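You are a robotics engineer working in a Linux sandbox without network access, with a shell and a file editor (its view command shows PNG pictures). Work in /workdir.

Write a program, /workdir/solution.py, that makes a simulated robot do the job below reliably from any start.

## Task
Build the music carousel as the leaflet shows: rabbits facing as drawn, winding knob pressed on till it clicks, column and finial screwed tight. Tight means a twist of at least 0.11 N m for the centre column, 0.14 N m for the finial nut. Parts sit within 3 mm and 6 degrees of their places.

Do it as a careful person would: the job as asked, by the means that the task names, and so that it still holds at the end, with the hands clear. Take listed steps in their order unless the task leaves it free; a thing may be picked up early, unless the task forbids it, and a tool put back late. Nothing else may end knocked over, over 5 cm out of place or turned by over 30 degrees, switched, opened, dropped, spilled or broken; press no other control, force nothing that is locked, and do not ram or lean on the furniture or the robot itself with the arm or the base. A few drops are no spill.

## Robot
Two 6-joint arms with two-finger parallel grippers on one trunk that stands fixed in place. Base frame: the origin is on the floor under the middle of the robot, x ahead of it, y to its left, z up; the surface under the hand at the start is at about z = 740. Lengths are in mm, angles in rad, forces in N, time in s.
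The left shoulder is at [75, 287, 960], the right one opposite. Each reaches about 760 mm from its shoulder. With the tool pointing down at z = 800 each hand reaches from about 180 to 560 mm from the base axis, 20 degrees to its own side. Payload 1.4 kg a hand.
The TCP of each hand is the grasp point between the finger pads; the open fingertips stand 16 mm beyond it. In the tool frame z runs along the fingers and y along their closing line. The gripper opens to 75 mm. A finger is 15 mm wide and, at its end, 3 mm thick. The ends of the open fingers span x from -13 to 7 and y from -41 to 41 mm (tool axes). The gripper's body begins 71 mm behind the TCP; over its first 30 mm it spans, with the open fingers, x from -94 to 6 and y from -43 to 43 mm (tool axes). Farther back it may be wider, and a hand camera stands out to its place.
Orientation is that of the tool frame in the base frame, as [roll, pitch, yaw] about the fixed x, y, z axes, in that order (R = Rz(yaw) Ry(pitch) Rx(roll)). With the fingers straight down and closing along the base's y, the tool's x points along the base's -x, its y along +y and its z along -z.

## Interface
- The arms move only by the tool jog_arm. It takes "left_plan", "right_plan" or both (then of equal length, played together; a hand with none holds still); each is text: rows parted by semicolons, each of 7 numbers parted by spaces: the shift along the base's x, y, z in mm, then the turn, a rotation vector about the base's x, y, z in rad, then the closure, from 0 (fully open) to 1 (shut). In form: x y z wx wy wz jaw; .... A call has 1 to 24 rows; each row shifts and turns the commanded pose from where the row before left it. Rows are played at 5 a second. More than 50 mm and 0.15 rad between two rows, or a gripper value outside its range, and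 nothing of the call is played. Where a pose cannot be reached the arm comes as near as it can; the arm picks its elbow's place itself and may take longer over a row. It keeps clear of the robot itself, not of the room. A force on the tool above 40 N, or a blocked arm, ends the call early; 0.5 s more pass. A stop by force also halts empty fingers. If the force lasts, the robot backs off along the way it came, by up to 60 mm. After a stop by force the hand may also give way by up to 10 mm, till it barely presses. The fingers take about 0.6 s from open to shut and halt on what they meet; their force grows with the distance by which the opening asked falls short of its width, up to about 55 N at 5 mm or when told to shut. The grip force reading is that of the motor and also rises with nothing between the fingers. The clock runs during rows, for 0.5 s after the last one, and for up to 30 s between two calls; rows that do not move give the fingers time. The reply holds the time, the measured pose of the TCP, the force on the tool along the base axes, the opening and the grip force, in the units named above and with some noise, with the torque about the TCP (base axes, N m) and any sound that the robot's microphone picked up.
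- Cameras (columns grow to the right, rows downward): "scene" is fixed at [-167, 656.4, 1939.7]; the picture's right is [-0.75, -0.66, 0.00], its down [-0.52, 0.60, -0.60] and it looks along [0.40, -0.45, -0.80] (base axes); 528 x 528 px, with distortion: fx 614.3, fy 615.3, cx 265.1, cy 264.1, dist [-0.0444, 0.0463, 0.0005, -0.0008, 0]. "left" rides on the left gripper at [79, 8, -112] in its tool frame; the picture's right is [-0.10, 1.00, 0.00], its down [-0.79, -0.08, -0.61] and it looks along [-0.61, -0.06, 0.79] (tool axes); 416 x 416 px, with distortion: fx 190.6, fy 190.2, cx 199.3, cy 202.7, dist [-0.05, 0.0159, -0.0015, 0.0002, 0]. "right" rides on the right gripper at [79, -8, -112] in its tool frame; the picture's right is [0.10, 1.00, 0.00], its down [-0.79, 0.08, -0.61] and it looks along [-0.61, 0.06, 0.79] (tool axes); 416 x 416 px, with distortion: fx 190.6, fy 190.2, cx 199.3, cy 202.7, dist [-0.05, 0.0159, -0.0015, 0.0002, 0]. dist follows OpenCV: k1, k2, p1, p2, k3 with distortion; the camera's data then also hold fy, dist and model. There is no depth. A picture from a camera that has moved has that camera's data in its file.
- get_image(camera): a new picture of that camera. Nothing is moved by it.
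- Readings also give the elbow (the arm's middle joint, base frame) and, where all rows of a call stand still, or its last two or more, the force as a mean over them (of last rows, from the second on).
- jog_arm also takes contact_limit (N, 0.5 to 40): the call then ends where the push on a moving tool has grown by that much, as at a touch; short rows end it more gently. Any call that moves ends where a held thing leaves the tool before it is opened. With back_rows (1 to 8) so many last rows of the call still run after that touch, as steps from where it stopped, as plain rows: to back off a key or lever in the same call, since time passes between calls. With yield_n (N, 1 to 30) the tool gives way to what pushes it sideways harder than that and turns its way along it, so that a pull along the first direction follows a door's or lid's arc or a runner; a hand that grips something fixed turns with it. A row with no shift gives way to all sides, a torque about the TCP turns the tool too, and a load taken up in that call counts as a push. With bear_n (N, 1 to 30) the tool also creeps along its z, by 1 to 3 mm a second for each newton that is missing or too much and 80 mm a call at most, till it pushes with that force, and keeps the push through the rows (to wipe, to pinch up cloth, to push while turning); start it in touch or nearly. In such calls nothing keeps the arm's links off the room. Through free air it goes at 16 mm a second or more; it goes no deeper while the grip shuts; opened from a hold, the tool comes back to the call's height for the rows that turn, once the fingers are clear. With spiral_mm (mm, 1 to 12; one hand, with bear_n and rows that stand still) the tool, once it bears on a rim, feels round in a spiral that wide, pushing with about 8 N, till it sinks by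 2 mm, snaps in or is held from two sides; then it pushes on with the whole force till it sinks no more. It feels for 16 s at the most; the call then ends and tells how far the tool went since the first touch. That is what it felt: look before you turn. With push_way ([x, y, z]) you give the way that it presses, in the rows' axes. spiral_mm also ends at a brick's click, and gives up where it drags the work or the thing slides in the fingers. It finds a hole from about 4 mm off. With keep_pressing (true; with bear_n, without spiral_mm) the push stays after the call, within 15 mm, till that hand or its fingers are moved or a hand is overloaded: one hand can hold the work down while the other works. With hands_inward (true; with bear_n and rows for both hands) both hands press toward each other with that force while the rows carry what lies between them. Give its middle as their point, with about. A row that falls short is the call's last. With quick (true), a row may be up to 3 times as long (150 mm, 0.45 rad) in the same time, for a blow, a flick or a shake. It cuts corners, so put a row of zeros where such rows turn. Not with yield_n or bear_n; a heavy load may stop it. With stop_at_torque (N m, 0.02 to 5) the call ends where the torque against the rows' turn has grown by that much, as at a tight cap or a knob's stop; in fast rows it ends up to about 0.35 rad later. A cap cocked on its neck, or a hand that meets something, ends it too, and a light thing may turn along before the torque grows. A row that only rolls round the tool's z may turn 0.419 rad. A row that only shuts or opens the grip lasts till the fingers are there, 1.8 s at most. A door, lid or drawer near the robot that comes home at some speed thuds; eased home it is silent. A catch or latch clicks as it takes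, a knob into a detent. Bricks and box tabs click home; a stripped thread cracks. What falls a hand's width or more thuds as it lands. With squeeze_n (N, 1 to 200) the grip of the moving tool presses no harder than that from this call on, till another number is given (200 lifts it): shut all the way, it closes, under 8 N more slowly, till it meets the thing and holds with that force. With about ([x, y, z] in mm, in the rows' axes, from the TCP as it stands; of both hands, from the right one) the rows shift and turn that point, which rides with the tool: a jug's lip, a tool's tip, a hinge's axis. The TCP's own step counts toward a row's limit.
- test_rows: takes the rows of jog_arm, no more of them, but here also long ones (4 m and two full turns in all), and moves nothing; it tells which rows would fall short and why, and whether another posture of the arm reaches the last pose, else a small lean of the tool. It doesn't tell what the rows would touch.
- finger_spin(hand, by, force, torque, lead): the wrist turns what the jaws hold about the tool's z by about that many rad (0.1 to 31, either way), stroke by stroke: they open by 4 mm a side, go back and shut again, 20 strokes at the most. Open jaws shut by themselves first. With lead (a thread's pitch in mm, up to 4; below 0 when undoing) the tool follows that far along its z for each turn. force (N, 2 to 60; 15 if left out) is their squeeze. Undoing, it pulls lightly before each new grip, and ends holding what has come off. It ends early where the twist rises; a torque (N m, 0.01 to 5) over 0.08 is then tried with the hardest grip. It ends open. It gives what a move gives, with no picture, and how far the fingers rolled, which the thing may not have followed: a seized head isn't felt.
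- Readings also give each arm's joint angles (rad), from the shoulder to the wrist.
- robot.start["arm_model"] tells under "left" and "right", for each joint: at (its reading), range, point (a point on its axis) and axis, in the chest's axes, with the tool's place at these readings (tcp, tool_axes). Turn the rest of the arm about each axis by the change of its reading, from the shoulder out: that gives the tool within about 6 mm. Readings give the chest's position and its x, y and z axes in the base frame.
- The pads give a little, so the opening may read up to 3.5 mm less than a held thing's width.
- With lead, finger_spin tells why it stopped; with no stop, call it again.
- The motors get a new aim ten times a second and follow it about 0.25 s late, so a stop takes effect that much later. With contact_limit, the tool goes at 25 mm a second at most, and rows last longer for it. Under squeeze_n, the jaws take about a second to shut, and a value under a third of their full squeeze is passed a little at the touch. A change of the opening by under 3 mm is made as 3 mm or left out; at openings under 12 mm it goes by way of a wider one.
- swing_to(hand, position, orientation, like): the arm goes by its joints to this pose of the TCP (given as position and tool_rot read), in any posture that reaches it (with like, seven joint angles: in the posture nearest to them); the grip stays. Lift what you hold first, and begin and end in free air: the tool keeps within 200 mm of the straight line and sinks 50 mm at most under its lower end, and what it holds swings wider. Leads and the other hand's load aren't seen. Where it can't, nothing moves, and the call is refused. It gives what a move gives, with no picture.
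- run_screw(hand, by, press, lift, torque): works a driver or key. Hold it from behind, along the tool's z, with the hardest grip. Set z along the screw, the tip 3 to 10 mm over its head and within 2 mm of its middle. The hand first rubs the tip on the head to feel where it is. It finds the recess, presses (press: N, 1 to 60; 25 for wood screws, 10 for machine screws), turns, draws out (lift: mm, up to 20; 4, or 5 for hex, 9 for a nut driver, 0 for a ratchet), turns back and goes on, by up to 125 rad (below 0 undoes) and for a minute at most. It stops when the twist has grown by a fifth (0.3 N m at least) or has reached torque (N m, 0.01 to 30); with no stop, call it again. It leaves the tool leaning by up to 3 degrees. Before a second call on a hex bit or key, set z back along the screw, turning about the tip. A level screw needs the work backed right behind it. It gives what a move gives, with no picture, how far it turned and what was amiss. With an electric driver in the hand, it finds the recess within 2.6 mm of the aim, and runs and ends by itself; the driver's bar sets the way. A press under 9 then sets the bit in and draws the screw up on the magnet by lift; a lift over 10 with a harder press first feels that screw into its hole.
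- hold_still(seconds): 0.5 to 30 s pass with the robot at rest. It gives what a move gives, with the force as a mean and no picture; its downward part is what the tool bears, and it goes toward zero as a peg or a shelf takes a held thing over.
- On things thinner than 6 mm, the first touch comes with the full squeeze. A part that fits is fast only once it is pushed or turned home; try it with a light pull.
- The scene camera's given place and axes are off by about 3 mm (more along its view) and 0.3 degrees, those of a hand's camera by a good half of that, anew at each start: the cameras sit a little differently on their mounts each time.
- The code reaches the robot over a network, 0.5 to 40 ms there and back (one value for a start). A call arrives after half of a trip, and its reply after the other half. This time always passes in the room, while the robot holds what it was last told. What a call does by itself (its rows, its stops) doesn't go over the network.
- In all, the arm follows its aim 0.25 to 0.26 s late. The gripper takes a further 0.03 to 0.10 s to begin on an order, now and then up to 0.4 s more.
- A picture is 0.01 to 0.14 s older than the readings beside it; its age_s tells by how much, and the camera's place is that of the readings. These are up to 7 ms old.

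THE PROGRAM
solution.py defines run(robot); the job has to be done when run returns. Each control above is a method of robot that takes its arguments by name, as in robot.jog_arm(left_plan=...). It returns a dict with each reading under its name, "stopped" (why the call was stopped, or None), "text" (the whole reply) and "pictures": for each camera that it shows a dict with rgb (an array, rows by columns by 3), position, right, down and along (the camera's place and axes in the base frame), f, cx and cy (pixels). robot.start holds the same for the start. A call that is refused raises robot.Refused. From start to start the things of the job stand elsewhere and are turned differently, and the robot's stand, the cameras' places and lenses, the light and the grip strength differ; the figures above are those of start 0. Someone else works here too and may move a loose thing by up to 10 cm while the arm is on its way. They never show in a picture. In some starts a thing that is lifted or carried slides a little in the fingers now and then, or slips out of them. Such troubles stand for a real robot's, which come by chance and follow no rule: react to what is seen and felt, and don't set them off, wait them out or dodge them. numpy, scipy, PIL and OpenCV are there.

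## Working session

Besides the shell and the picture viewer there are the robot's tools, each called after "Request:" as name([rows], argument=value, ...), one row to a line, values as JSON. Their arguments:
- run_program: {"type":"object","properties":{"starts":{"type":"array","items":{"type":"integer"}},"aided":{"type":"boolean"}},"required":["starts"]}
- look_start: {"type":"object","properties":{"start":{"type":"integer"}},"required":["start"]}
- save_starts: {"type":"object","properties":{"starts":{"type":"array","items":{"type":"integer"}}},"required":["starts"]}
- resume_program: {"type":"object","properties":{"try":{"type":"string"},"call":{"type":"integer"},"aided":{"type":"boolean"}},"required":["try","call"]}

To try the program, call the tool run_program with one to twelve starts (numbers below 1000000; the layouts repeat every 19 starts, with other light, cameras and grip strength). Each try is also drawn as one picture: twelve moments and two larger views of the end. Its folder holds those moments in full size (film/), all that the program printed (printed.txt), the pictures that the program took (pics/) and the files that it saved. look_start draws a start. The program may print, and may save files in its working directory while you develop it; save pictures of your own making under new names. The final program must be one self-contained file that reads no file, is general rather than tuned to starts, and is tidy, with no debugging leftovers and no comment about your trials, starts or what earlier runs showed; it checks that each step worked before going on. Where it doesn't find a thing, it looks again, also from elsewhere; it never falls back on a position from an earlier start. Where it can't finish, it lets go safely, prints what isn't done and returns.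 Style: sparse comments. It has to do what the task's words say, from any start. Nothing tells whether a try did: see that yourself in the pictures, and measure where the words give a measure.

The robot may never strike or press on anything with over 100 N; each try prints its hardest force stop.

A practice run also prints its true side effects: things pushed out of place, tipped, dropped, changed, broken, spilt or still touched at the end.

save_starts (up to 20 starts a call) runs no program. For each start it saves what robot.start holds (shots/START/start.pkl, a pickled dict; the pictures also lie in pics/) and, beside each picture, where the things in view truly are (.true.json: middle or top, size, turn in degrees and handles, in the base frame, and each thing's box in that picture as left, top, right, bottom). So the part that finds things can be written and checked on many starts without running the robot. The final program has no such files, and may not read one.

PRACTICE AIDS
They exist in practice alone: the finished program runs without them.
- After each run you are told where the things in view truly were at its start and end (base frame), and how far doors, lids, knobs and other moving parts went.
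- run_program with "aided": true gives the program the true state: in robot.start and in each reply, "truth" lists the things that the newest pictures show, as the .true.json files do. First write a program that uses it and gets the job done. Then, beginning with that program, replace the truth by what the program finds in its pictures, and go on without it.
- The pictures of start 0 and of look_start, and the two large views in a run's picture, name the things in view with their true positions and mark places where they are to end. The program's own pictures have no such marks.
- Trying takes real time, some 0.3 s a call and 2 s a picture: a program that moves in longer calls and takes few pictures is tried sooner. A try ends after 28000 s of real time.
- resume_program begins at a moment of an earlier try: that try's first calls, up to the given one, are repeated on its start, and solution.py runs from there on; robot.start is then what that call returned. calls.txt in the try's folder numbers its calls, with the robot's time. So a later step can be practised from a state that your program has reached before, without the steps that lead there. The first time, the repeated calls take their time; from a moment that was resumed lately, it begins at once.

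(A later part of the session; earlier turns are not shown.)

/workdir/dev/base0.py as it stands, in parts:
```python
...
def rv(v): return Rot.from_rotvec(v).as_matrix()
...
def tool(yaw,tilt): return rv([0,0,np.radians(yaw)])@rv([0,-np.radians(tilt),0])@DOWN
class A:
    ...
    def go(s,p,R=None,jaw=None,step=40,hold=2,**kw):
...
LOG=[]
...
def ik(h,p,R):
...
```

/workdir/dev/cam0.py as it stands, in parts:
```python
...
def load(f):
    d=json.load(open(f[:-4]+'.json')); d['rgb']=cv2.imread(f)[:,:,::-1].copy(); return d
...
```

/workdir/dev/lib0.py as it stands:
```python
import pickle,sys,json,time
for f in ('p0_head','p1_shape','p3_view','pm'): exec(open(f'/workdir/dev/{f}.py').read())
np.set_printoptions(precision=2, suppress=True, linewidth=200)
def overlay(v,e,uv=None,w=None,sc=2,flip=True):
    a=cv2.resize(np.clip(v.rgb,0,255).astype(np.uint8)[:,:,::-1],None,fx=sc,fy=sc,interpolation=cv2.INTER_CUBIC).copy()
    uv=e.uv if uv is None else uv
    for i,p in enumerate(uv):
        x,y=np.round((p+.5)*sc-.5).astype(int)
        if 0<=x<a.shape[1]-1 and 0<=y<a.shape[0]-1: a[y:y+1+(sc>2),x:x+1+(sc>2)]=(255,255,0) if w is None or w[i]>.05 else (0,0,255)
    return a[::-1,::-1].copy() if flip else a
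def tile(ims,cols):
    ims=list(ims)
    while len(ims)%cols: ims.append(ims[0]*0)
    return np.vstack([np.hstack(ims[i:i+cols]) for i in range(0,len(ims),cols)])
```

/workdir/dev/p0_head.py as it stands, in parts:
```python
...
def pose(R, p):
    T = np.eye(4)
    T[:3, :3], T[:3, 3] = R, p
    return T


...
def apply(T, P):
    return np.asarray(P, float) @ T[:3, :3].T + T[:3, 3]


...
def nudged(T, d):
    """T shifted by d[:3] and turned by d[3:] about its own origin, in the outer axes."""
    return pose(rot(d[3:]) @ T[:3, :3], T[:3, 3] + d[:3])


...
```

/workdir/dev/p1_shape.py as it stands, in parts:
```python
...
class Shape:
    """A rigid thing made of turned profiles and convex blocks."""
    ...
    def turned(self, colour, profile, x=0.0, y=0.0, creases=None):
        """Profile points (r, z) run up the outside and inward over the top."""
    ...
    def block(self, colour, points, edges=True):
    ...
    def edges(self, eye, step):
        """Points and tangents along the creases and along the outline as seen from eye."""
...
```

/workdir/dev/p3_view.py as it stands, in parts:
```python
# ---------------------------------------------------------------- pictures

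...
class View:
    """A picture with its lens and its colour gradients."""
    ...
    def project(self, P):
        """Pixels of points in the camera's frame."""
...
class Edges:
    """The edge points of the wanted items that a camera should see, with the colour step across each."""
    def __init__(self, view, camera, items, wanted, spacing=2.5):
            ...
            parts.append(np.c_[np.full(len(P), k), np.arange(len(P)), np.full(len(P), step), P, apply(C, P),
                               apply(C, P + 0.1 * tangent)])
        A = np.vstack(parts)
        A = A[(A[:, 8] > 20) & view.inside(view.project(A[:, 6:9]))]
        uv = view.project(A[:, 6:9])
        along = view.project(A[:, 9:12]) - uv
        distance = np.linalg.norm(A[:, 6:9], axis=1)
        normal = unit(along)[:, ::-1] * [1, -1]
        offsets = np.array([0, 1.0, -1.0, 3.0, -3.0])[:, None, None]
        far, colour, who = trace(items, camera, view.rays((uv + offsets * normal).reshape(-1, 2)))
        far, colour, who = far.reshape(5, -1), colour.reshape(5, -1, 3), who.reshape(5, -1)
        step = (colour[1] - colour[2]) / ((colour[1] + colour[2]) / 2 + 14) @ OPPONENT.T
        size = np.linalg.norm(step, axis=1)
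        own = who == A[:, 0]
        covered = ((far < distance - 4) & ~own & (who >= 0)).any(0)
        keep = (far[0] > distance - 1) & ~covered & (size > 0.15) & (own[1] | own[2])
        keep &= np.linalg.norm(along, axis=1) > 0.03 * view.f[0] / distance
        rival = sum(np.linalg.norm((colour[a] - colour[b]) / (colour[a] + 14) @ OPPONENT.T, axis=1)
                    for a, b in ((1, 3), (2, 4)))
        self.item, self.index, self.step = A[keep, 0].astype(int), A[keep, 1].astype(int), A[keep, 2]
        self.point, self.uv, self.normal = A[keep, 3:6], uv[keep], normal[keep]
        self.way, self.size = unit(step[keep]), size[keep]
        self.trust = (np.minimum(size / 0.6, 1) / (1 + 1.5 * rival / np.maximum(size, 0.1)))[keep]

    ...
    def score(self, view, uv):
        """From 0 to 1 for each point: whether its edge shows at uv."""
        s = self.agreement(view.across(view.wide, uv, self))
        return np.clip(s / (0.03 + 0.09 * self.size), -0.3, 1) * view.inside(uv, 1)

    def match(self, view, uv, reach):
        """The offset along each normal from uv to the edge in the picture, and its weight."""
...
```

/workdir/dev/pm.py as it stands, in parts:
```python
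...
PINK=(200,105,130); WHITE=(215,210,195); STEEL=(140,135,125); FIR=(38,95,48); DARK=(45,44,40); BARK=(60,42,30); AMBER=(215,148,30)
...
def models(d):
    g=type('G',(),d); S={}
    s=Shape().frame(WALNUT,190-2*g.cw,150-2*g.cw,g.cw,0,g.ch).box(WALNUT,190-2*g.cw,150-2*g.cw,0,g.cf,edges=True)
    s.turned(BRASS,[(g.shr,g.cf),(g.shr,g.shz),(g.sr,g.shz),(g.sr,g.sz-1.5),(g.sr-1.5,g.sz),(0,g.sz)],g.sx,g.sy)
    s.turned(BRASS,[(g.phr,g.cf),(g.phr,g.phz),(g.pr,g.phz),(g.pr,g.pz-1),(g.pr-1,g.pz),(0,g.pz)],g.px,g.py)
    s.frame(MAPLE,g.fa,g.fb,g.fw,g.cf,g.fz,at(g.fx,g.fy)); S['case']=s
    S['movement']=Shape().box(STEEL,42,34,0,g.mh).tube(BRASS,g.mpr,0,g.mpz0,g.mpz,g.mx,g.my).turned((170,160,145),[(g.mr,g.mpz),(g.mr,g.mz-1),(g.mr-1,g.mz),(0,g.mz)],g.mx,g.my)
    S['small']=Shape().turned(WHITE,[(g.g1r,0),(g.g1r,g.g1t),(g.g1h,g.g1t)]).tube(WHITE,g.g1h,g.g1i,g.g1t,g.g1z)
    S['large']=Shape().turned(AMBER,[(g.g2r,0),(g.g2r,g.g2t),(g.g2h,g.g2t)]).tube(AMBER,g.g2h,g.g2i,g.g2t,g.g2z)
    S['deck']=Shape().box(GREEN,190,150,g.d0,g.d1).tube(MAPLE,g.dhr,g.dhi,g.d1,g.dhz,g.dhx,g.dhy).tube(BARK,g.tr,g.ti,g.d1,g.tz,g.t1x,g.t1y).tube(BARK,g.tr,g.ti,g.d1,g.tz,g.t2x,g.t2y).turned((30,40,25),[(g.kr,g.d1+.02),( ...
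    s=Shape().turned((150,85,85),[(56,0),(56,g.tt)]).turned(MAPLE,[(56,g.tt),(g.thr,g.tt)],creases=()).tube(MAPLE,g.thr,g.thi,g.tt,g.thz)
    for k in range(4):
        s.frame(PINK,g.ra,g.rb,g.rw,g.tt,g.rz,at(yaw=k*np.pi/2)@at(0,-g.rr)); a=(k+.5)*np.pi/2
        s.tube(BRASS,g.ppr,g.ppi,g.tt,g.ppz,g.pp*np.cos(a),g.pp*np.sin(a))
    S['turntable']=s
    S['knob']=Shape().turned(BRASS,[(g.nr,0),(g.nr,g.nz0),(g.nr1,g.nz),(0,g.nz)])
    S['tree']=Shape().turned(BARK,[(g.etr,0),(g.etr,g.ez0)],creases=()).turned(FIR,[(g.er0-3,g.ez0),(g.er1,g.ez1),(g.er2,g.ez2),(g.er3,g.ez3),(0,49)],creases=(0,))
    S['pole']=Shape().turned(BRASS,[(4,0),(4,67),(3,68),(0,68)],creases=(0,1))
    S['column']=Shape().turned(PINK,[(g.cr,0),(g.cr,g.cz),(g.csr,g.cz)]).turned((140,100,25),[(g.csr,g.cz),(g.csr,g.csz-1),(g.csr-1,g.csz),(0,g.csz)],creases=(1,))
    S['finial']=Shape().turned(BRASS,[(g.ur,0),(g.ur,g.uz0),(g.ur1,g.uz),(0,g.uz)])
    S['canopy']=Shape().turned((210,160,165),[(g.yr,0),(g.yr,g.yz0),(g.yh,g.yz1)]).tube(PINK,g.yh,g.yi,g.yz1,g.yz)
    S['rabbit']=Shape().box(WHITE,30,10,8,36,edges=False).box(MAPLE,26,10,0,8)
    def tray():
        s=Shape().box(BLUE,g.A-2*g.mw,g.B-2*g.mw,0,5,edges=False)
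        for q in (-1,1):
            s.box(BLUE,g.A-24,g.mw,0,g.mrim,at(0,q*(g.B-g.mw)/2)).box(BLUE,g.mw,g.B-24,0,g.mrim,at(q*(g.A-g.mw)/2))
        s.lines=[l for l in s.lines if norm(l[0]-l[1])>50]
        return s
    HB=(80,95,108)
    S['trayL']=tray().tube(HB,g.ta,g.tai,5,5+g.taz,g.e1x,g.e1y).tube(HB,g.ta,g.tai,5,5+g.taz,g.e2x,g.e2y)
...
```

View /workdir/v/a.png

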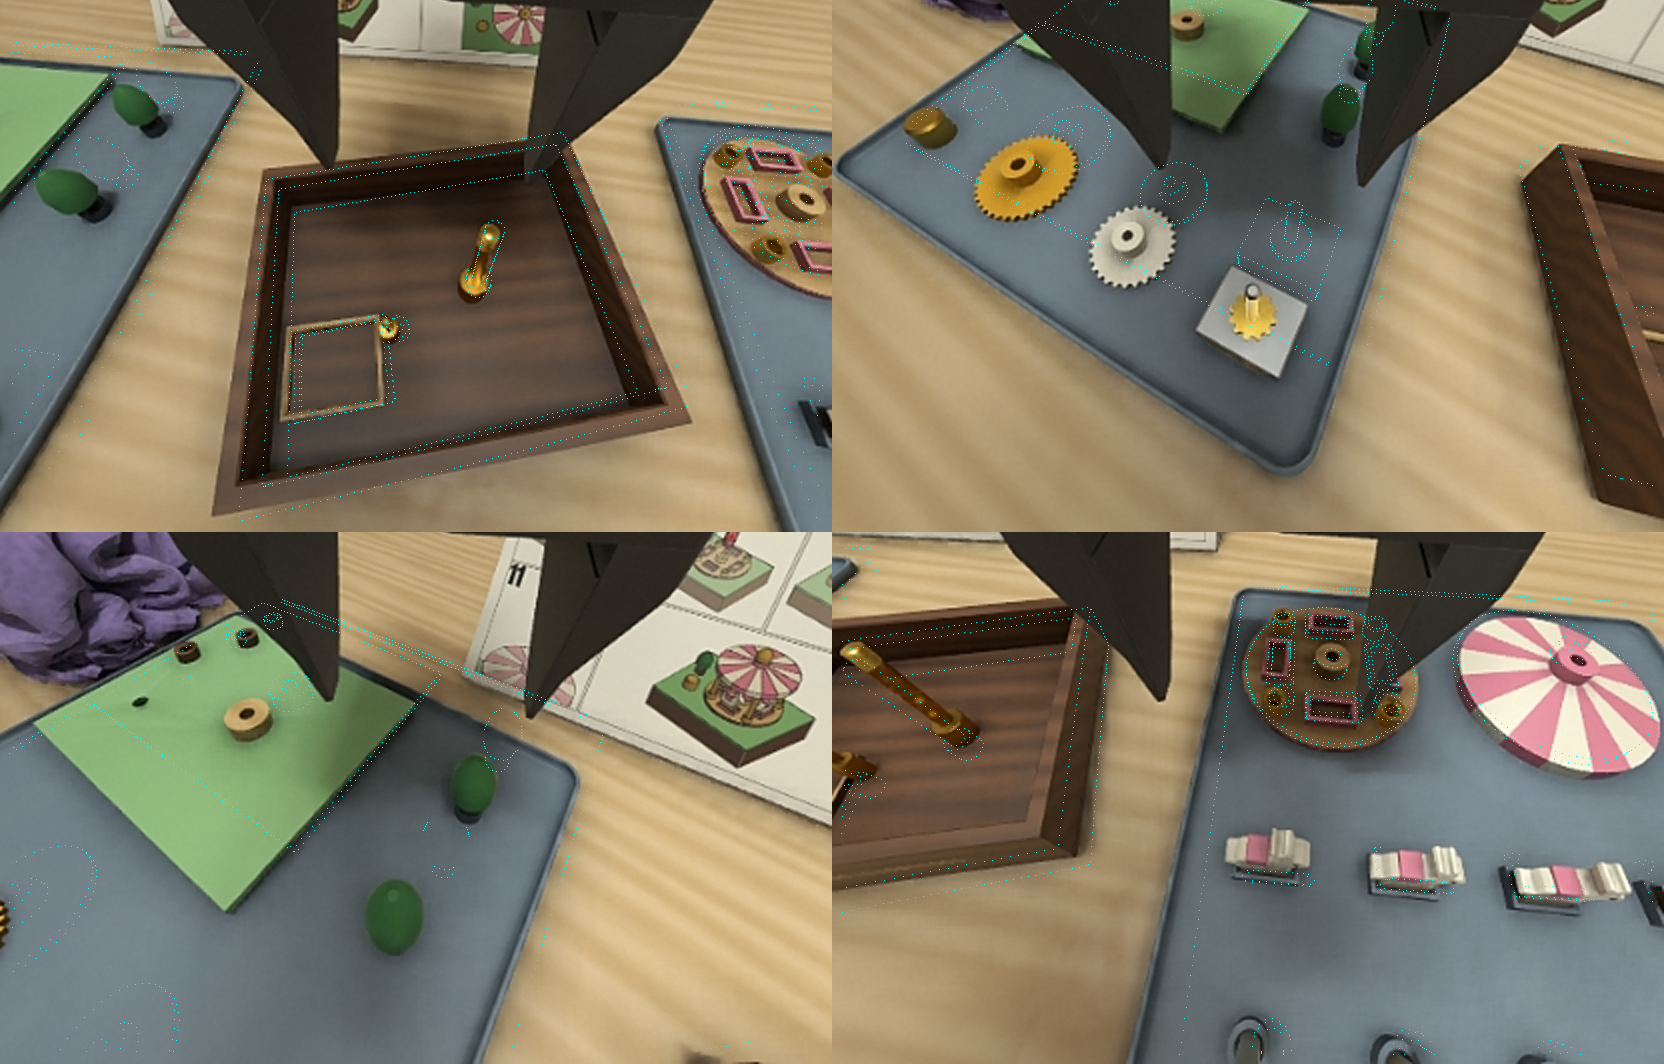

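```bash
cd /workdir; cat > dev/ba.py <<'E'
exec(open('/workdir/dev/lib0.py').read())
def shift_search(v,e,R=16):
    g=np.arange(-R,R+1,1.5); S=np.stack(np.meshgrid(g,g),-1).reshape(-1,2)
    sc=np.concatenate([(e.score(v,e.uv+S[i:i+100,None])*e.trust).sum(1) for i in range(0,len(S),100)])
    return S[sc.argmax()]
def jac_cam(v,cam,Pw,n):
    J=np.zeros((len(Pw),6)); u0=v.project(apply(inv(cam),Pw))
    for k in range(6):
        d=np.zeros(6); d[k]=1e-2 if k<3 else 1e-4
        J[:,k]=((v.project(apply(inv(nudged(cam,d)),Pw))-u0)*n).sum(1)/d[k]
    return J
def world(e,items):
    P=np.zeros_like(e.point)
    for k in np.unique(e.item): m=e.item==k; P[m]=apply(items[k][1],e.point[m])
    return P
def maskw(v,uv): return 1. if v.mask is None else ~v.mask[np.clip(uv[:,1].round().astype(int),0,415),np.clip(uv[:,0].round().astype(int),0,415)]
def fitcam(v,cam,items,reaches=(8,6,4,3),prior=None):
    for reach in reaches:
        e=Edges(v,cam,items,range(len(items))); off,w=e.match(v,e.uv,reach); w=w*maskw(v,e.uv)
        J=jac_cam(v,cam,world(e,items),e.normal); x=np.zeros(6); Pr=np.diag(1/np.array([4,4,4,.03,.03,.03])**2); x0=gap(v.given if prior is None else prior,cam)
        for it in range(6):
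            r=off-J@x; ww=w/(1+(r/(reach*.3))**2)
            x=np.linalg.solve(J.T@(J*ww[:,None])+Pr,J.T@(ww*off)+Pr@x0)
        cam=nudged(cam,x)
    return cam
def ba(views,cams,D,free,reach,models=models,sig=3.):
    names,items=models(D); alt=[]
    for k in free:
        d=dict(D); d[k]+=1e-3; alt.append(models(d)[1])
    nf=len(free); H=np.zeros((nf+6*len(views),)*2); rows=[]
    for vi,(v,cam) in enumerate(zip(views,cams)):
        e=Edges(v,cam,items,range(len(items))); off,w=e.match(v,e.uv,reach); w=w*maskw(v,e.uv)
        Pw=world(e,items); J=np.zeros((len(w),nf+6)); J[:,nf:]=jac_cam(v,cam,Pw,e.normal); ci=inv(cam)
        for k in np.unique(e.item):
            m=e.item==k; s0,T0=items[k]; P0=None
            for j in range(nf):
                s,T=alt[j][k]
                same=np.array_equal(T,T0) and s.cones==s0.cones and np.array_equal(s.corners,s0.corners)
                if same: continue
                P=s.edges(apply(inv(T),cam[:3,3]),e.step[m][0])[0]
                if P0 is None: P0=s0.edges(apply(inv(T0),cam[:3,3]),e.step[m][0])[0]
                if P.shape!=P0.shape or np.abs(P-P0).max()>.1: continue
                J[m,j]=((v.project(apply(ci@T,P[e.index[m]]))-e.uv[m])*e.normal[m]).sum(1)/1e-3
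        rows.append((J,off,w,np.r_[np.arange(nf),nf+6*vi+np.arange(6)],gap(v.given,cam)))
    x=np.zeros(len(H))
    for it in range(6):
        H[:]=0; b=np.zeros(len(H)); H[np.arange(nf),np.arange(nf)]=1/sig**2*10; rs=[]
        for J,off,w,ix,x0 in rows:
            r=off-J@x[ix]; ww=w/(1+(r/(reach*.25))**2)/.5**2; H[np.ix_(ix,ix)]+=J.T@(J*ww[:,None]); b[ix]+=J.T@(ww*off)
            Pr=1/np.array([6,6,6,.05,.05,.05])**2; H[ix[nf:],ix[nf:]]+=Pr; b[ix[nf:]]+=Pr*x0; rs.append(np.median(np.abs(r[w>.2])))
        x=np.linalg.solve(H,b)
    D=dict(D)
    for j,k in enumerate(free): D[k]+=x[j]
    return [nudged(c,x[nf+6*i:nf+6*i+6]) for i,c in enumerate(cams)],D,np.array(rs),np.sqrt(np.diag(np.linalg.inv(H))[:nf])
def survey():
    L=pickle.load(open('/workdir/runs/004_start8/log.pkl','rb'))[15:]
    views=[View(r['pictures']['right']) for r in L]
    g=np.percentile([v.rgb.max(2) for v in views],90,axis=0); m=cv2.dilate((g<85).astype(np.uint8),np.ones((7,7)))>0; m[260:]|=m[260:].cumsum(1).astype(bool)&m[260:,::-1].cumsum(1)[:,::-1].astype(bool)
    for v in views: v.mask=m
    return L,views
E
cat > /tmp/d.py <<'E'
exec(open('dev/ba.py').read())
L,views=survey()
D=dict(D0,lx=451,ly=13,ry=-643); 
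for k in 'ttx cnx rbx plx clx fnx'.split(): D[k]+=8
names,items=models(D); cams=[]
for v in views:
    e=Edges(v,v.given,items,range(len(items))); e.trust*=maskw(v,e.uv); s=shift_search(v,e)
    cam=v.given@pose(rot([s[1]/230,-s[0]/230,0]),[0,0,0]); cams.append(fitcam(v,cam,items))
free='lx ly la rx ry ra_ A B mrim mvx mvy g1x g1y g2x g2y dkx dky e1x e1y e2x e2y knx kny ttx tty cnx cny rbx rby plx ply clx cly fnx fny ch'.split()
for reach in (10,8,6,5,4):
    cams,D,rs,sd=ba(views,cams,D,free,reach,sig=10); print(rs)
print({k:round(float(D[k]),1) for k in free})
pickle.dump((cams,D),open('dev/ba1.pkl','wb'))
names,items=models(D)
cv2.imwrite('v/a.png',tile([overlay(views[i],Edges(views[i],cams[i],items,range(len(items))))[380:] for i in (0,5,8,16,18,21,22,26)],2))
E
time python3 /tmp/d.py
```

```text
[0.51 0.45 0.63 0.46 0.52 0.62 0.87 0.92 1.06 0.95 1.09 1.34 0.97 0.28 0.92 0.82 0.46 1.07 0.83 0.73 0.95 0.82 0.74 0.75 0.71 0.6  0.71 0.88]
[0.49 0.43 0.55 0.44 0.44 0.55 0.81 0.79 0.91 0.83 0.95 1.07 0.91 0.31 0.97 0.59 0.36 1.1  0.85 0.66 0.91 0.74 0.74 0.68 0.64 0.65 0.73 0.8 ]
[0.43 0.38 0.49 0.39 0.41 0.49 0.72 0.74 0.88 0.76 0.88 1.   0.84 0.29 0.93 0.64 0.33 1.07 0.78 0.66 0.93 0.64 0.68 0.67 0.6  0.6  0.69 0.75]
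[0.41 0.37 0.45 0.36 0.41 0.46 0.7  0.67 0.88 0.69 0.8  0.91 0.8  0.3  0.75 0.55 0.31 1.04 0.76 0.63 0.89 0.57 0.67 0.65 0.57 0.62 0.69 0.74]
[0.39 0.35 0.4  0.31 0.38 0.39 0.65 0.62 0.85 0.6  0.77 0.84 0.75 0.3  0.65 0.5  0.31 1.01 0.72 0.58 0.87 0.52 0.63 0.63 0.55 0.62 0.67 0.65]
{'lx': 443.3, 'ly': 15.6, 'la': -88.5, 'rx': 460.0, 'ry': -637.6, 'ra_': -88.1, 'A': 313.9, 'B': 295.1, 'mrim': 10.0, 'mvx': 112.9, 'mvy': -103.5, 'g1x': 39.1, 'g1y': -99.3, 'g2x': -44.9, 'g2y': -95.8, 'dkx': -49.9, 'dky': 58.6, 'e1x': 107.9, 'e1y': 19.1, 'e2x': 108.2, 'e2y': 88.1, 'knx': -122.4, 'kny': -98.4, 'ttx': -84.3, 'tty': 74.5, 'cnx': 59.1, 'cny': 75.5, 'rbx': -113.7, 'rby': -43.0, 'plx': -113.8, 'ply': -106.9, 'clx': 121.1, 'cly': -107.7, 'fnx': 128.2, 'fny': -14.2, 'ch': 42.2}
real	0m32.575s
user	0m33.235s
sys	0m0.525s
```

View /workdir/v/a.png

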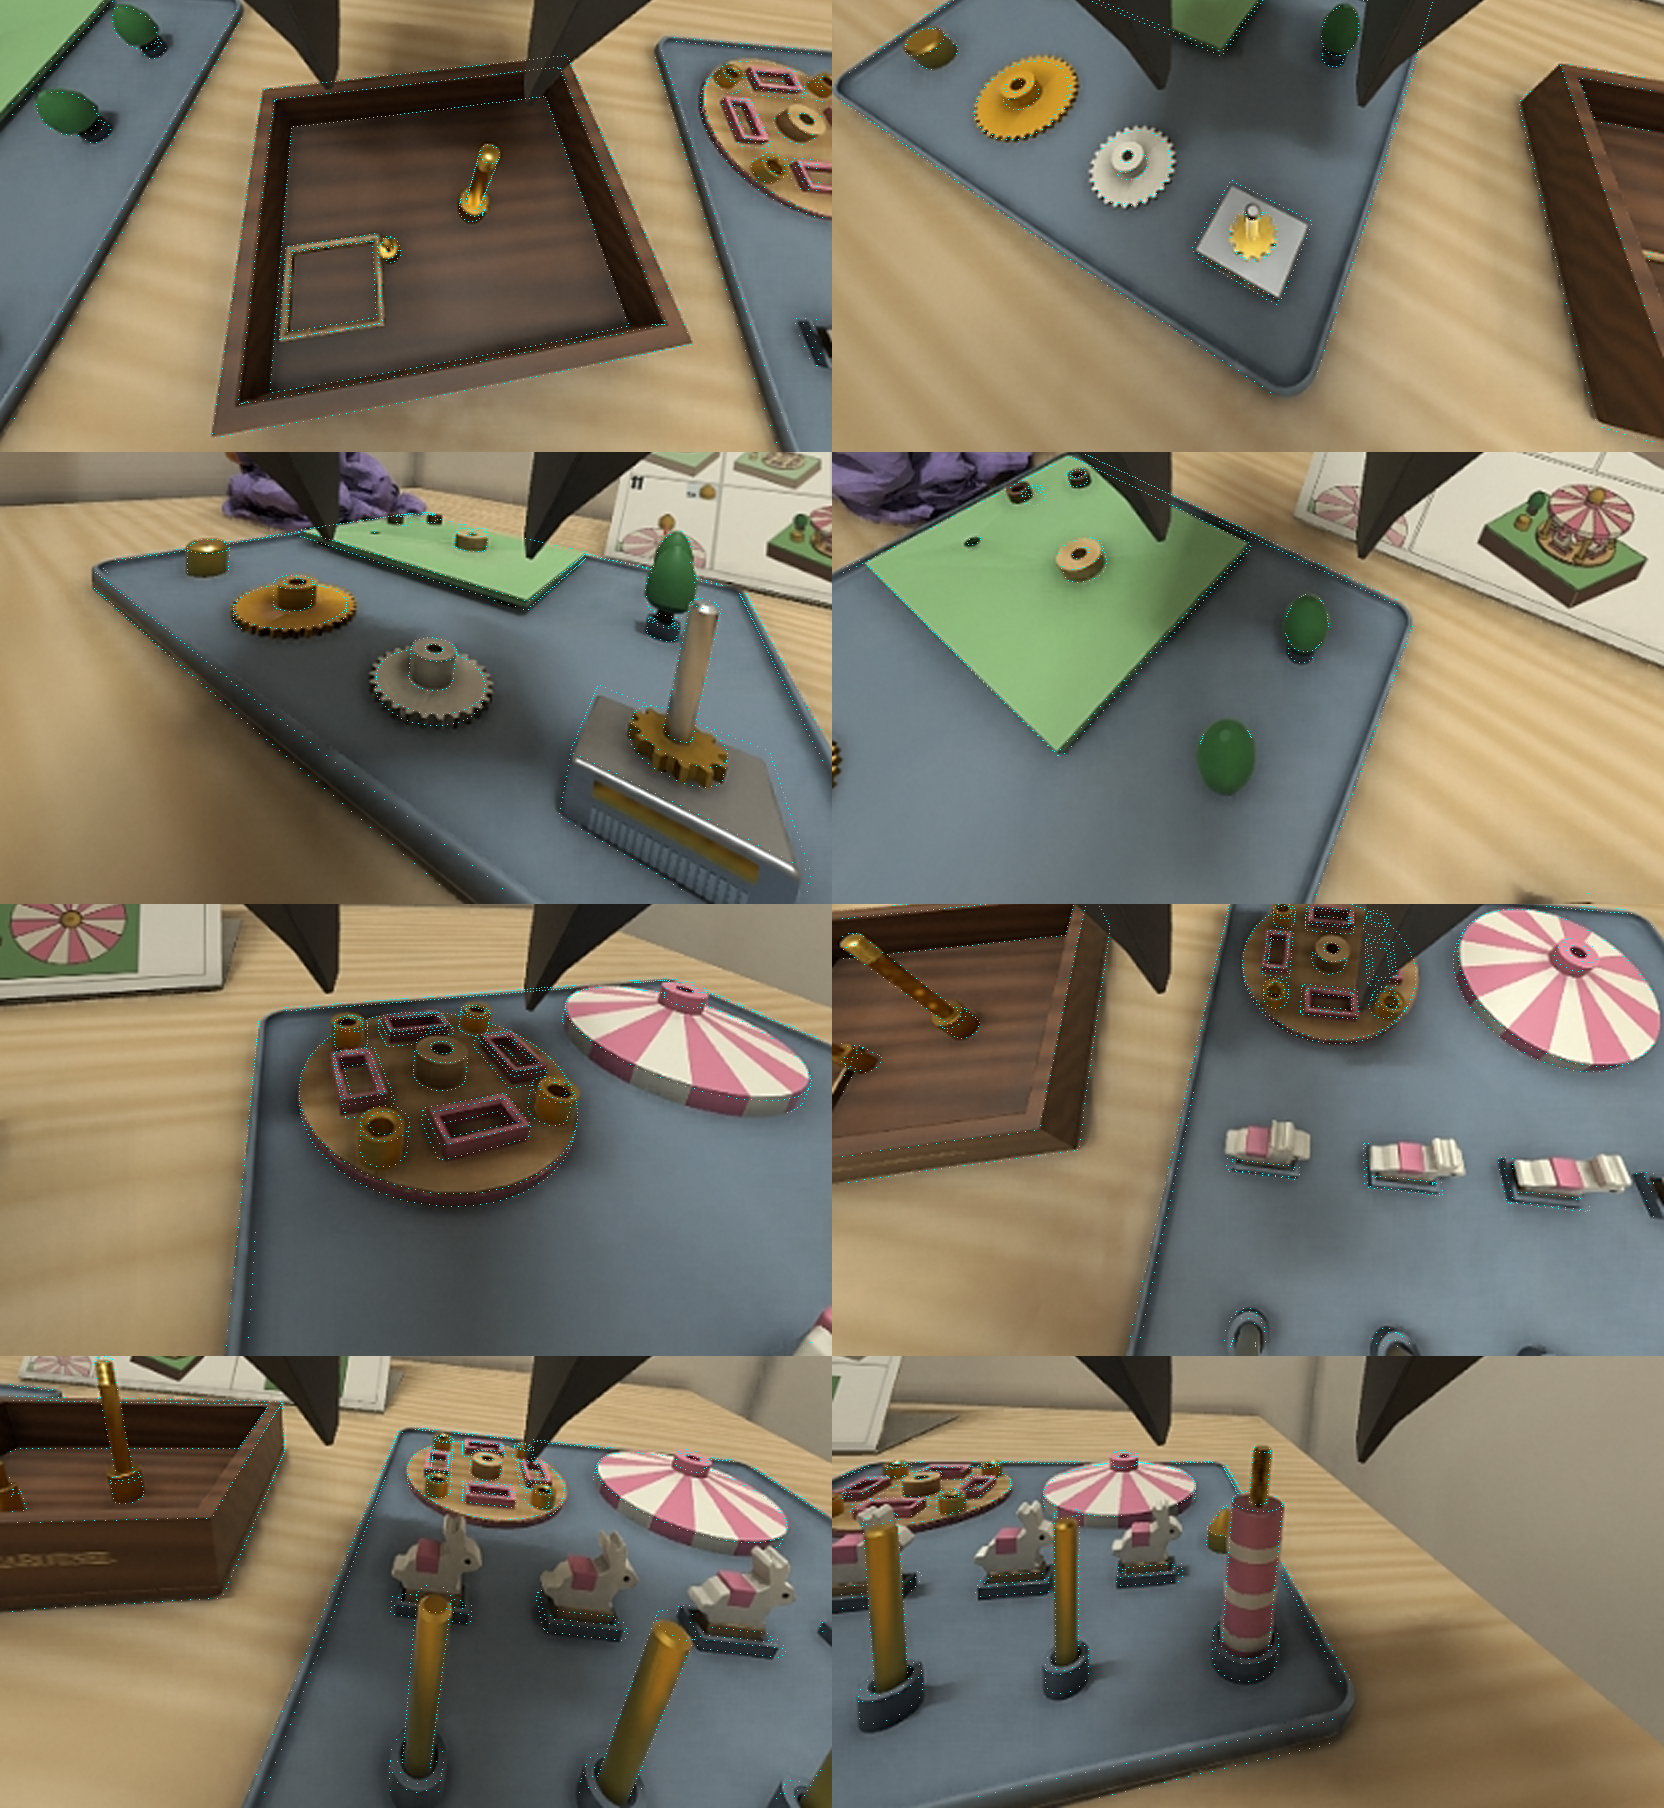

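```bash
cd /workdir; python3 - <<'E'
s=open('dev/p3_view.py').read()
s=s.replace("offsets = np.array([0, 1.0, -1.0, 3.0, -3.0])","offsets = np.array([0.25, 1.0, -1.0, 3.0, -3.0, -0.25])").replace("far.reshape(5, -1), colour.reshape(5, -1, 3), who.reshape(5, -1)","far.reshape(6, -1), colour.reshape(6, -1, 3), who.reshape(6, -1)").replace("(far[0] > distance - 1)","(np.maximum(far[0], far[5]) > distance - 1)")
open('dev/p3_view.py','w').write(s)
s=open('dev/pm.py').read()
s=s.replace("s.box(BLUE,g.A-24,g.mw,0,g.mrim,at(0,q*(g.B-g.mw)/2)).box(BLUE,g.mw,g.B-24,0,g.mrim,at(q*(g.A-g.mw)/2))",
"""sec=[(0,0),(0,g.mrim-g.mch),(g.mch,g.mrim),(g.mw-g.mch,g.mrim),(g.mw,g.mrim-g.mch),(g.mw,0)]
            s.block(BLUE,[(e*(g.A/2-14),q*(g.B/2-u),z) for u,z in sec for e in (-1,1)]).block(BLUE,[(q*(g.A/2-u),e*(g.B/2-14),z) for u,z in sec for e in (-1,1)])""").replace("mrim=9,","mrim=9,mch=1.2,")
open('dev/pm.py','w').write(s)
E
cat > /tmp/d.py <<'E'
exec(open('dev/ba.py').read())
from collections import defaultdict
acc=defaultdict(list)
for k in range(19):
    T=json.load(open(f'shots/{k}/pics/000_scene.true.json'))['things']; by=defaultdict(list)
    for t in T: by[t['name']].append(t)
    for ref,ns in (('clockwork movement',['small gear','large gear','carousel deck','little tree']),('carousel turntable',['wooden rabbit','brass pole','striped canopy'])):
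        r=by[ref][0]; M=inv(at(*r['centre'][:2],0,r['yaw']*DEG))
        for n in ns:
            for t in by[n]:
                p=apply(M,t['centre'])[:2]; acc[(n,tuple(np.round((p+[2,2])/35).tolist()))].append(p)
for k,v in acc.items(): print(k[0],np.mean(v,0),len(v))
L,views=survey(); cams,D=pickle.load(open('dev/ba1.pkl','rb')); D['mch']=1.2
free=[k for k in D if k not in 'cx cy cyaw sz g1z g2z mz dhz thz yz yr'.split()]
for reach in (5,4,3,3,2.5,2.5,2.5):
    cams,D,rs,sd=ba(views,cams,D,free,reach,sig=3); print(rs.mean())
print(' '.join(f'{k}={D[k]:.1f}'+('?' if s>.2 else '') for k,s in zip(free,sd)))
pickle.dump((cams,D),open('dev/ba2.pkl','wb'))
names,items=models(D)
ims=[]
for i,k,side in ((22,15,-1),(26,16,-1),(26,17,-1)):
    v=views[i]; T=items[k][1]; g=np.arange(600)/10; X,Z=np.meshgrid(g-30,55-g)
    uv=v.project(apply(inv(cams[i])@T,np.stack([X,0*X+5*side,Z],-1))).astype(np.float32)
    a=cv2.remap(v.rgb[:,:,::-1]*1.3,uv[...,0],uv[...,1],cv2.INTER_CUBIC).clip(0,255).astype(np.uint8)
    a[50::100,::4]=(0,255,255); a[::4,::100]=(0,255,255); ims.append(a)
cv2.imwrite('v/a.png',tile(ims,3))
E
time python3 /tmp/d.py
```

```text
small gear [-74.97   4.94] 19
large gear [-160.12    9.96] 17
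carousel deck [-165.01  165.01] 19
little tree [ -5.01 124.95] 18
little tree [ -4.96 194.94] 19
wooden rabbit [ -30.03 -120.01] 19
wooden rabbit [  34.99 -119.97] 18
wooden rabbit [ 100.01 -119.84] 19
wooden rabbit [ 164.97 -119.8 ] 19
brass pole [ -29.78 -184.92] 19
brass pole [  25.23 -184.96] 19
brass pole [  80.24 -184.96] 19
brass pole [ 135.21 -184.84] 19
striped canopy [145.   0.] 2
large gear [-159.4     9.55] 2
0.27997384410607534
0.21710223642478596
0.1684912405719772
0.18028868115823163
0.18045332748468418
0.17234065735941403
0.17288697239670295
ch=43.3 cw=8.0 cf=7.5 sx=20.0 sy=-0.1 sr=3.6 shr=7.7 shz=24.5 px=-28.0 py=-16.9 pr=2.7 phr=4.9 phz=23.9? pz=39.3? fx=-57.9 fy=-27.9 fa=44.4 fb=37.0 fw=2.4 fz=12.3 mh=14.8 mx=0.1 my=-0.2 mpr=10.0 mpz0=17.8 mpz=21.6 mr=2.8 g1r=21.3 g1t=3.7 g1h=7.9 g1i=2.5 g2r=28.9 g2t=3.3 g2h=8.8 g2i=4.2 d0=2.0 d1=10.5 dhx=20.4 dhy=-0.6 dhr=12.7 dhi=4.3 t1x=-73.7 t1y=17.7 t2x=-51.9 t2y=54.8 tr=7.8 ti=4.0 tz=19.0 kx=-57.3 ky=-28.5 kr=4.4 tt=6.5 thr=10.7 thi=4.0 rr=35.6 ra=24.9 rb=11.1 rw=3.0 rz=13.4 pp=48.6 ppr=7.2 ppi=4.0 ppz=17.0 nr=10.9 nz0=16.2 nz=15.8 nr1=11.3 er0=12.0? ez0=17.0? er1=11.3 ez1=20.0? er2=11.3 ez2=33.5? er3=5.0? ez3=46.7? etr=4.2? ha=8.1 hi=5.4 hz=11.9 ta=7.8 tai=7.4 taz=9.4 ca=15.1 cai=12.4 caz=9.6? rha=26.7 rhb=13.0 rhw=2.5 rhz=6.7 cr=10.9 cz=71.2 csr=3.9 csz=95.1 ur=10.6 uz0=11.7 uz=25.1 ur1=2.5 yz0=11.0 yz1=24.7 yh=11.3 yi=4.2 A=317.9 B=298.3 mw=-0.0 mrim=10.3 mvx=114.4 mvy=-104.1 g1x=39.7 g1y=-99.6 g2x=-44.9 g2y=-94.4 dkx=-50.4 dky=60.3 e1x=109.4 e1y=20.1 e2x=109.4 e2y=89.9 knx=-124.3 kny=-99.5 ttx=-84.8 tty=74.3 cnx=59.4 cny=74.7 rbx=-115.0 rby=-44.6 plx=-114.8 ply=-109.6 clx=121.7 cly=-109.6 fnx=129.4 fny=-14.7 lx=442.5 ly=17.8 la=-88.4 rx=461.5 ry=-640.0 ra_=-88.2 mch=-0.0
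real	1m22.957s
user	1m49.100s
sys	0m0.863s
```

View /workdir/v/a.png

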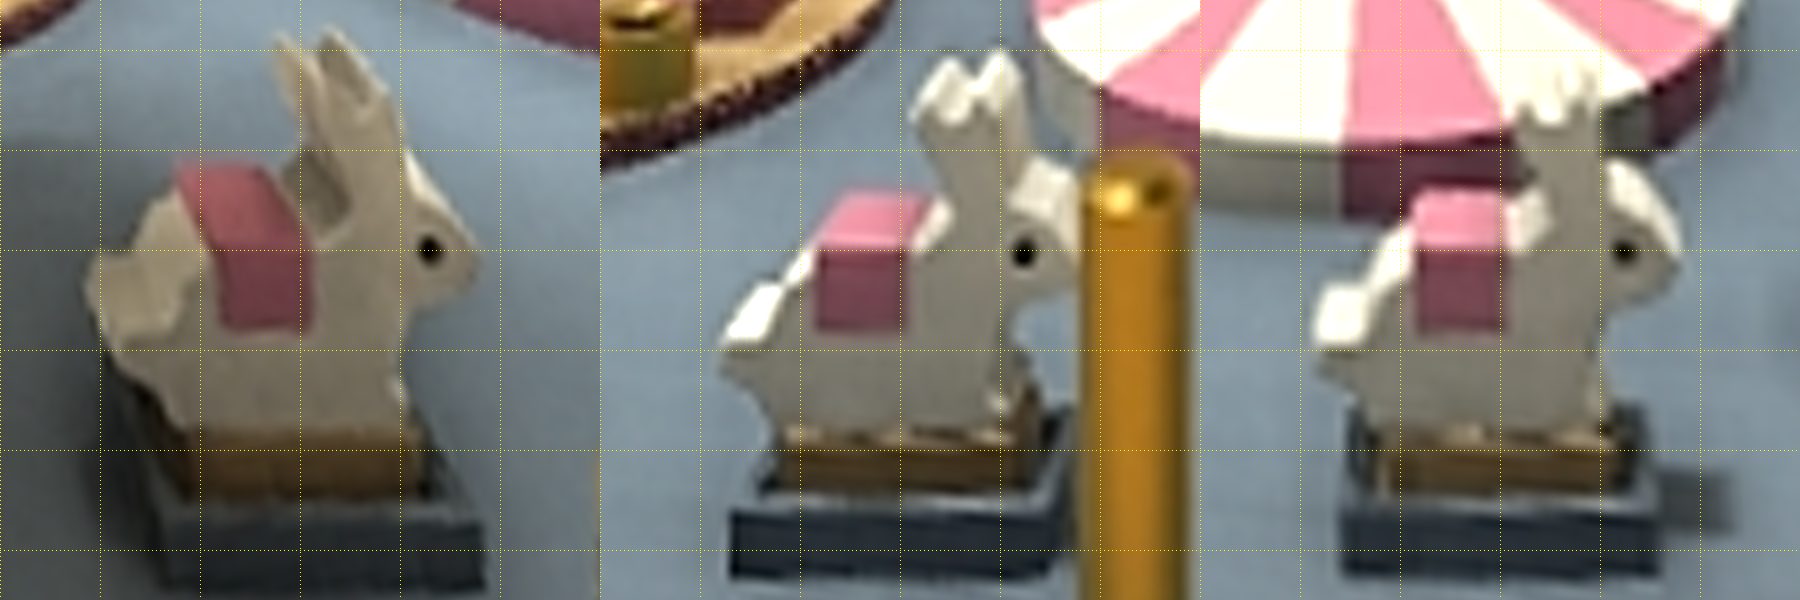

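```bash
cd /workdir; python3 - <<'E'
s=open('dev/pm.py').read()
s=s.replace("S['rabbit']=Shape().box(WHITE,30,10,8,36,edges=False).box(MAPLE,26,10,0,8)","""s=Shape().box((165,125,65),g.bl,g.bw,0,g.bh).box(PINK,9,g.bt+.8,22,30.4,at(-3.8))
    for poly in ([(-12.5,12),(-13,24),(-9,29.5),(2,30),(10.5,24),(10,12)],[(-13,15),(-18,18),(-18,20),(-13,21.5)],[(2,30),(5,33.5),(10.5,35),(14,33.5),(18,29.5),(17.5,26.5),(10.5,24)],[(5,33.5),(2.5,43),(4,45),(9.5,44.5),(10.5,35)]):
        s.block(WHITE,[(x,y,z) for x,z in poly for y in (-g.bt/2,g.bt/2)])
    S['rabbit']=s""")
s=s.replace("S['canopy']=Shape().turned((210,160,165),[(g.yr,0),(g.yr,g.yz0),(g.yh,g.yz1)])","S['canopy']=Shape().turned((210,160,165),[(g.yr,0),(g.yr,g.yz0),(g.yh,g.yz1)])")
s=s.replace("S['movement']=Shape().box(STEEL,42,34,0,g.mh)","S['movement']=Shape().box(STEEL,g.ma,g.mb,0,g.mh)")
open('dev/pm.py','w').write(s)
E
cat > /tmp/d.py <<'E'
exec(open('dev/ba.py').read())
L,views=survey(); cams,D=pickle.load(open('dev/ba2.pkl','rb'))
fix=dict(mvx=115,mvy=-105,g1x=40,g1y=-100,g2x=-45,g2y=-95,dkx=-50,dky=60,e1x=110,e1y=20,e2x=110,e2y=90,ttx=-85,tty=75,cnx=60,cny=75,rbx=-115,rby=-45,plx=-115,ply=-110,cly=-110,sx=20,sy=0,dhx=20,dhy=0,mx=0,my=0,mw=4,mch=1.2,cw=8,nz=17,nr1=9,nz0=15,ez1=20,ez2=33.5,ez0=16,er0=12,tai=5,d0=6)
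D.update(fix); D.update(bl=24,bw=10,bh=12,bt=10,ma=42,mb=34,A=320,B=300,mpz0=16)
free=[k for k in D if k not in 'cx cy cyaw g1z g2z thz'.split() and k not in fix]
for reach in (3,3,2.5,2.5,2,2):
    cams,D,rs,sd=ba(views,cams,D,free,reach,sig=3); print(rs.mean())
print(' '.join(f'{k}={D[k]:.1f}'+('?' if s>.2 else '') for k,s in zip(free,sd)))
pickle.dump((cams,D),open('dev/ba3.pkl','wb'))
for r,v,c in zip(L,views,cams):
    d=gap(c,v.given); rd=r['read']; tcp=np.array(rd['right_position']); dt=apply(c@inv(v.given),tcp)-tcp
    print(r['name'].ljust(5),np.array(rd['right_joint angles']),'cam',d[:3],'rot',d[3:]/DEG,'tcp',dt)
E
time python3 /tmp/d.py
```

```text
0.26652442424080025
0.2671684027205217
0.25923335285653537
0.25810547639332915
0.2461840141814631
0.24441995869683358
ch=43.3 cf=7.6 sr=3.6 shr=7.8 shz=24.5 sz=89.8 px=-28.1 py=-17.0 pr=2.7 phr=4.9 phz=24.0? pz=39.3? fx=-58.0 fy=-27.9 fa=44.5 fb=36.9 fw=2.4 fz=12.2 mh=15.2 mpr=10.0 mpz0=18.1 mpz=21.8 mr=2.8 mz=56.4 g1r=21.3 g1t=3.9 g1h=7.9 g1i=2.7 g2r=29.0 g2t=3.6 g2h=9.2 g2i=4.2 d1=10.6 dhr=12.8 dhi=4.3 dhz=21.8 t1x=-74.0 t1y=18.2 t2x=-52.0 t2y=55.4 tr=7.8 ti=4.0 tz=19.1 kx=-57.8 ky=-28.2 kr=4.4 tt=6.0 thr=11.0 thi=4.1 rr=36.0 ra=24.9 rb=11.0 rw=3.1 rz=12.8 pp=49.0 ppr=7.4 ppi=4.1 ppz=16.4 nr=11.1 er1=11.3 er2=11.3 er3=5.0? ez3=46.8? etr=4.5 ha=8.1 hi=5.4 hz=11.9 ta=8.0 taz=8.5 ca=15.1 cai=12.4 caz=9.7? rha=27.1 rhb=13.2 rhw=2.3 rhz=6.9 cr=10.9 cz=71.6 csr=3.9 csz=95.4 ur=10.6 uz0=11.7 uz=25.4? ur1=2.4 yr=60.0 yz0=10.8 yz1=24.6 yh=11.4 yi=4.2 yz=34.7 A=319.7 B=299.9 mrim=11.3 knx=-125.3 kny=-99.7 clx=121.8 fnx=129.7 fny=-15.1 lx=443.1 ly=19.1 la=-88.5 rx=462.0 ry=-641.1 ra_=-88.1 bl=24.3 bw=9.6 bh=11.6 bt=9.9 ma=41.1 mb=33.4
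case  [-0.03  0.77  0.    1.21  1.16  1.57 -0.03] cam [-1.   -2.76 -1.06] rot [-0.93 -0.83  2.63] tcp [ 0.24 -0.89 -0.03]
case  [-0.04  0.23  0.    2.09  0.4   1.55 -0.04] cam [-1.38 -3.9   0.09] rot [-1.59 -0.7   2.04] tcp [-0.85 -1.55  1.31]
case  [-0.13  0.7   0.    1.35  1.09  1.57  0.73] cam [-5.34 -0.97 -1.91] rot [-1.14 -0.58  2.7 ] tcp [-1.6  -0.35 -0.2 ]
case  [-0.03  0.49  0.    1.68  0.87  1.44 -0.89] cam [ 3.97 -2.77  1.88] rot [-1.17 -0.78  2.19] tcp [ 2.29 -2.6   1.05]
case  [-0.06 -0.07  0.    2.62 -0.28  1.52 -0.04] cam [-1.79 -5.59  0.35] rot [-2.   -0.69  1.02] tcp [-1.82 -3.54  1.67]
a     [0.58 0.7  0.   1.45 0.98 1.57 0.23] cam [-0.41 -3.01 -1.76] rot [-0.65 -1.45  2.43] tcp [ 0.9  -1.15 -0.3 ]
b     [ 0.67  0.15  0.    2.56 -0.34  1.67  0.11] cam [ 0.9  -4.36  0.95] rot [-1.52 -1.59  1.14] tcp [ 0.06 -2.73  2.11]
a     [0.71 0.93 0.   1.1  1.11 1.57 0.36] cam [-0.81 -3.01 -2.51] rot [-0.6  -1.4   2.42] tcp [ 0.42 -1.09 -1.1 ]
b     [ 0.85  0.37  0.    2.34 -0.31  1.79  0.24] cam [ 0.68 -4.17 -0.08] rot [-1.39 -1.7   1.23] tcp [-0.24 -2.3   1.48]
a     [0.85 1.13 0.   0.69 1.22 1.62 0.49] cam [-2.93 -2.87 -2.91] rot [-0.73 -1.53  2.57] tcp [-2.02 -0.43 -1.2 ]
b     [ 0.99  0.57  0.    2.   -0.14  1.89  0.35] cam [-0.3  -4.16 -0.43] rot [-1.54 -1.69  1.27] tcp [-1.25 -2.29  0.91]
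knob  [0.99 1.2  0.   0.59 1.05 1.64 0.2 ] cam [ 0.44 -2.59 -2.72] rot [-0.92 -1.73  2.  ] tcp [ 0.07 -1.37 -1.84]
knob  [ 1.04  0.71  0.    1.84 -0.26  1.76  0.17] cam [ 1.1  -3.97 -1.38] rot [-1.33 -1.95  1.14] tcp [-0.53 -2.45 -0.67]
deck  [0.71 1.1  0.   0.71 0.89 1.61 0.1 ] cam [-0.   -2.98 -0.75] rot [-1.29 -1.44  1.76] tcp [-0.63 -1.61 -0.09]
deck  [0.75 0.88 0.   1.39 0.1  1.61 0.04] cam [-0.15 -2.96 -0.45] rot [-1.68 -1.56  1.  ] tcp [-1.09 -1.96 -0.47]
tree  [ 0.51  0.46  0.    2.1  -0.2   1.62  0.05] cam [-0.49 -2.8   0.57] rot [-1.75 -1.37  1.4 ] tcp [-1.51 -0.61  1.44]
tree  [0.46 1.07 0.   0.7  1.16 1.57 0.02] cam [-0.23 -0.66 -0.01] rot [-1.22 -1.02  2.31] tcp [-0.63  0.93  0.49]
turn  [-0.48  1.13  0.    0.67  0.99  1.55 -0.05] cam [-2.92 -3.41 -1.95] rot [-1.33  0.21  1.89] tcp [-1.92 -1.72 -1.43]
turn  [-0.48  0.77  0.    1.54  0.22  1.54 -0.04] cam [-1.49 -1.79 -1.24] rot [-1.6   0.52  1.53] tcp [-0.68  0.13 -1.04]
can   [-0.68  1.17  0.    0.61  0.76  1.57  0.01] cam [-3.67 -1.91 -1.7 ] rot [-1.22  0.74  1.63] tcp [-2.15  0.08 -1.47]
can   [-0.68  0.98  0.    1.17  0.3   1.58  0.01] cam [-3.93 -1.69 -2.7 ] rot [-1.24  0.81  1.29] tcp [-2.67 -0.05 -2.53]
rab   [-0.46  0.98  0.    0.93  1.23  1.56 -0.46] cam [ 0.9  -4.66 -1.32] rot [-0.77 -0.33  2.49] tcp [ 1.16 -2.66 -0.97]
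rab   [-0.65  0.39  0.    2.02  0.24  1.22 -0.55] cam [-0.03 -4.93 -0.29] rot [-1.72  0.06  1.73] tcp [-0.32 -2.47 -0.66]
rab   [-0.42  0.47  0.    1.95  0.28  2.13  0.84] cam [-5.86  0.13 -0.3 ] rot [-0.9   0.9   1.65] tcp [-2.65  0.58  1.21]
pole  [-0.91  0.24  0.    2.31 -0.03  0.93 -0.69] cam [-0.17 -5.36 -0.72] rot [-1.88  0.17  1.27] tcp [-0.4  -2.76 -1.4 ]
col   [-1.01  1.04  0.    0.66  1.03  1.51 -0.13] cam [-2.92 -2.66 -3.56] rot [-0.67  0.79  2.1 ] tcp [-0.83 -0.41 -3.74]
col   [-1.13  0.74  0.    1.41  0.38  1.05 -0.61] cam [-0.52 -4.15 -4.16] rot [-1.26  0.75  1.39] tcp [ 0.07 -1.54 -5.03]
fin   [-0.87  1.17  0.    0.58  0.85  1.57 -0.  ] cam [-3.9  -2.06 -3.33] rot [-0.84  0.92  1.72] tcp [-2.06 -0.17 -3.44]
real	0m48.132s
user	0m53.201s
sys	0m0.606s
```

```bash
cd /workdir
cat >> dev/base0.py <<'E'
def fk(h,q):
    sg=1 if h=='right' else -1
    R=rv([0,0,q[0]*sg]); p=np.array([60,-300*sg,960.])+R@[20,0,0]
    R=R@rv([0,q[1],0]); p=p+R@[0,0,264]
    R=R@rv([0,q[3],0]); p=p+R@[-60,0,245]
    R=R@rv([0,q[4],0]); p=p+R@[0,0,74]
    R=R@rv([(q[5]-np.pi/2)*sg,0,0])@rv([0,0,q[6]*sg]); return p+R@[44,0,166.3],R
def aim(tg,yaw,tilt,dist,ang):
    R=tool(yaw,tilt); a=np.radians(ang)
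    cam=np.array(tg,float)-dist*R@np.array([-np.sin(a),0,np.cos(a)])
    return cam-R@np.array([79,-8,-112.]),R
E
cat dev/base0.py > solution.py; cat >> solution.py <<'E'
import io,contextlib
def run(robot):
    R=A(robot,'right'); L=A(robot,'left')
    def pic(n,a,cam='right'):
        r=robot.get_image(camera=cam); r.pop('truth',0); r['name']=n; r['read']={k:v for k,v in a.last.items() if k[:4] in('left','righ')}; r['cmd']=(a.p,a.R); LOG.append(r)
    with contextlib.redirect_stdout(io.StringIO()):
        L.go([330,60,960],tool(-30,0))
        R.go([300,-420,900],tool(0,0))
        for j in (0,.33,.66,.87,1,0):
            R.go(R.p,jaw=j,hold=4); pic('jaw',R)
        R.go([300,-300,980],tool(40,30))
        R.go(*aim([330,40,990],70,75,250,8))
        for yaw,j in ((-20,0),(-65,0),(-110,0),(-155,0),(-110,.87),(-20,.87),(25,.87),(60,.87)):
            L.go([330,60,960],tool(yaw,0),jaw=j); pic('other',L)
        L.go([250,300,1000],tool(0,0))
        R.go([380,-250,950],tool(20,30))
        R.go([450,-310,875],tool(0,10))
        q0=ik('right',R.p,R.R); S=[]
        seq=[1]*10+[-1]*20+[1]*14+[0]*2+[-10,10,-4,4,-2,2]
        x=0
        for i,s in enumerate(seq):
            x+=s*.0015; q=q0+x*np.array([1,1,0,-1,3,3,3]); R.go(*fk('right',q),hold=1)
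            S.append((q,ik('right',*R.pose()),R.last['right_mean force'] if 'right_mean force' in R.last else R.last['right_contact_force']))
            if i%2: pic('step',R)
    for q,m,F in S: print(((q-q0)*1000)[[0,1,3,4,5,6]].round(1),((m-q0)*1000)[[0,1,3,4,5,6]].round(1),F)
    pickle.dump((LOG,S),open('log.pkl','wb'))
    C=rv([0,0,np.radians(-74)]); p=np.array([448,-321,0])+C@[91,0,0]
    R.go(p+[0,0,850],tool(16,10),jaw=.5); R.go(p+[0,0,778],step=15); R.go(R.p,jaw=1,hold=5); pic('wall',R)
    R.go(R.p+[-120,0,0],tool(-20,10),step=10); pic('wall',R)
    R.go(R.p,jaw=.5,hold=3); R.go(R.p+[0,0,100])
E
```

```text
(no output)
```

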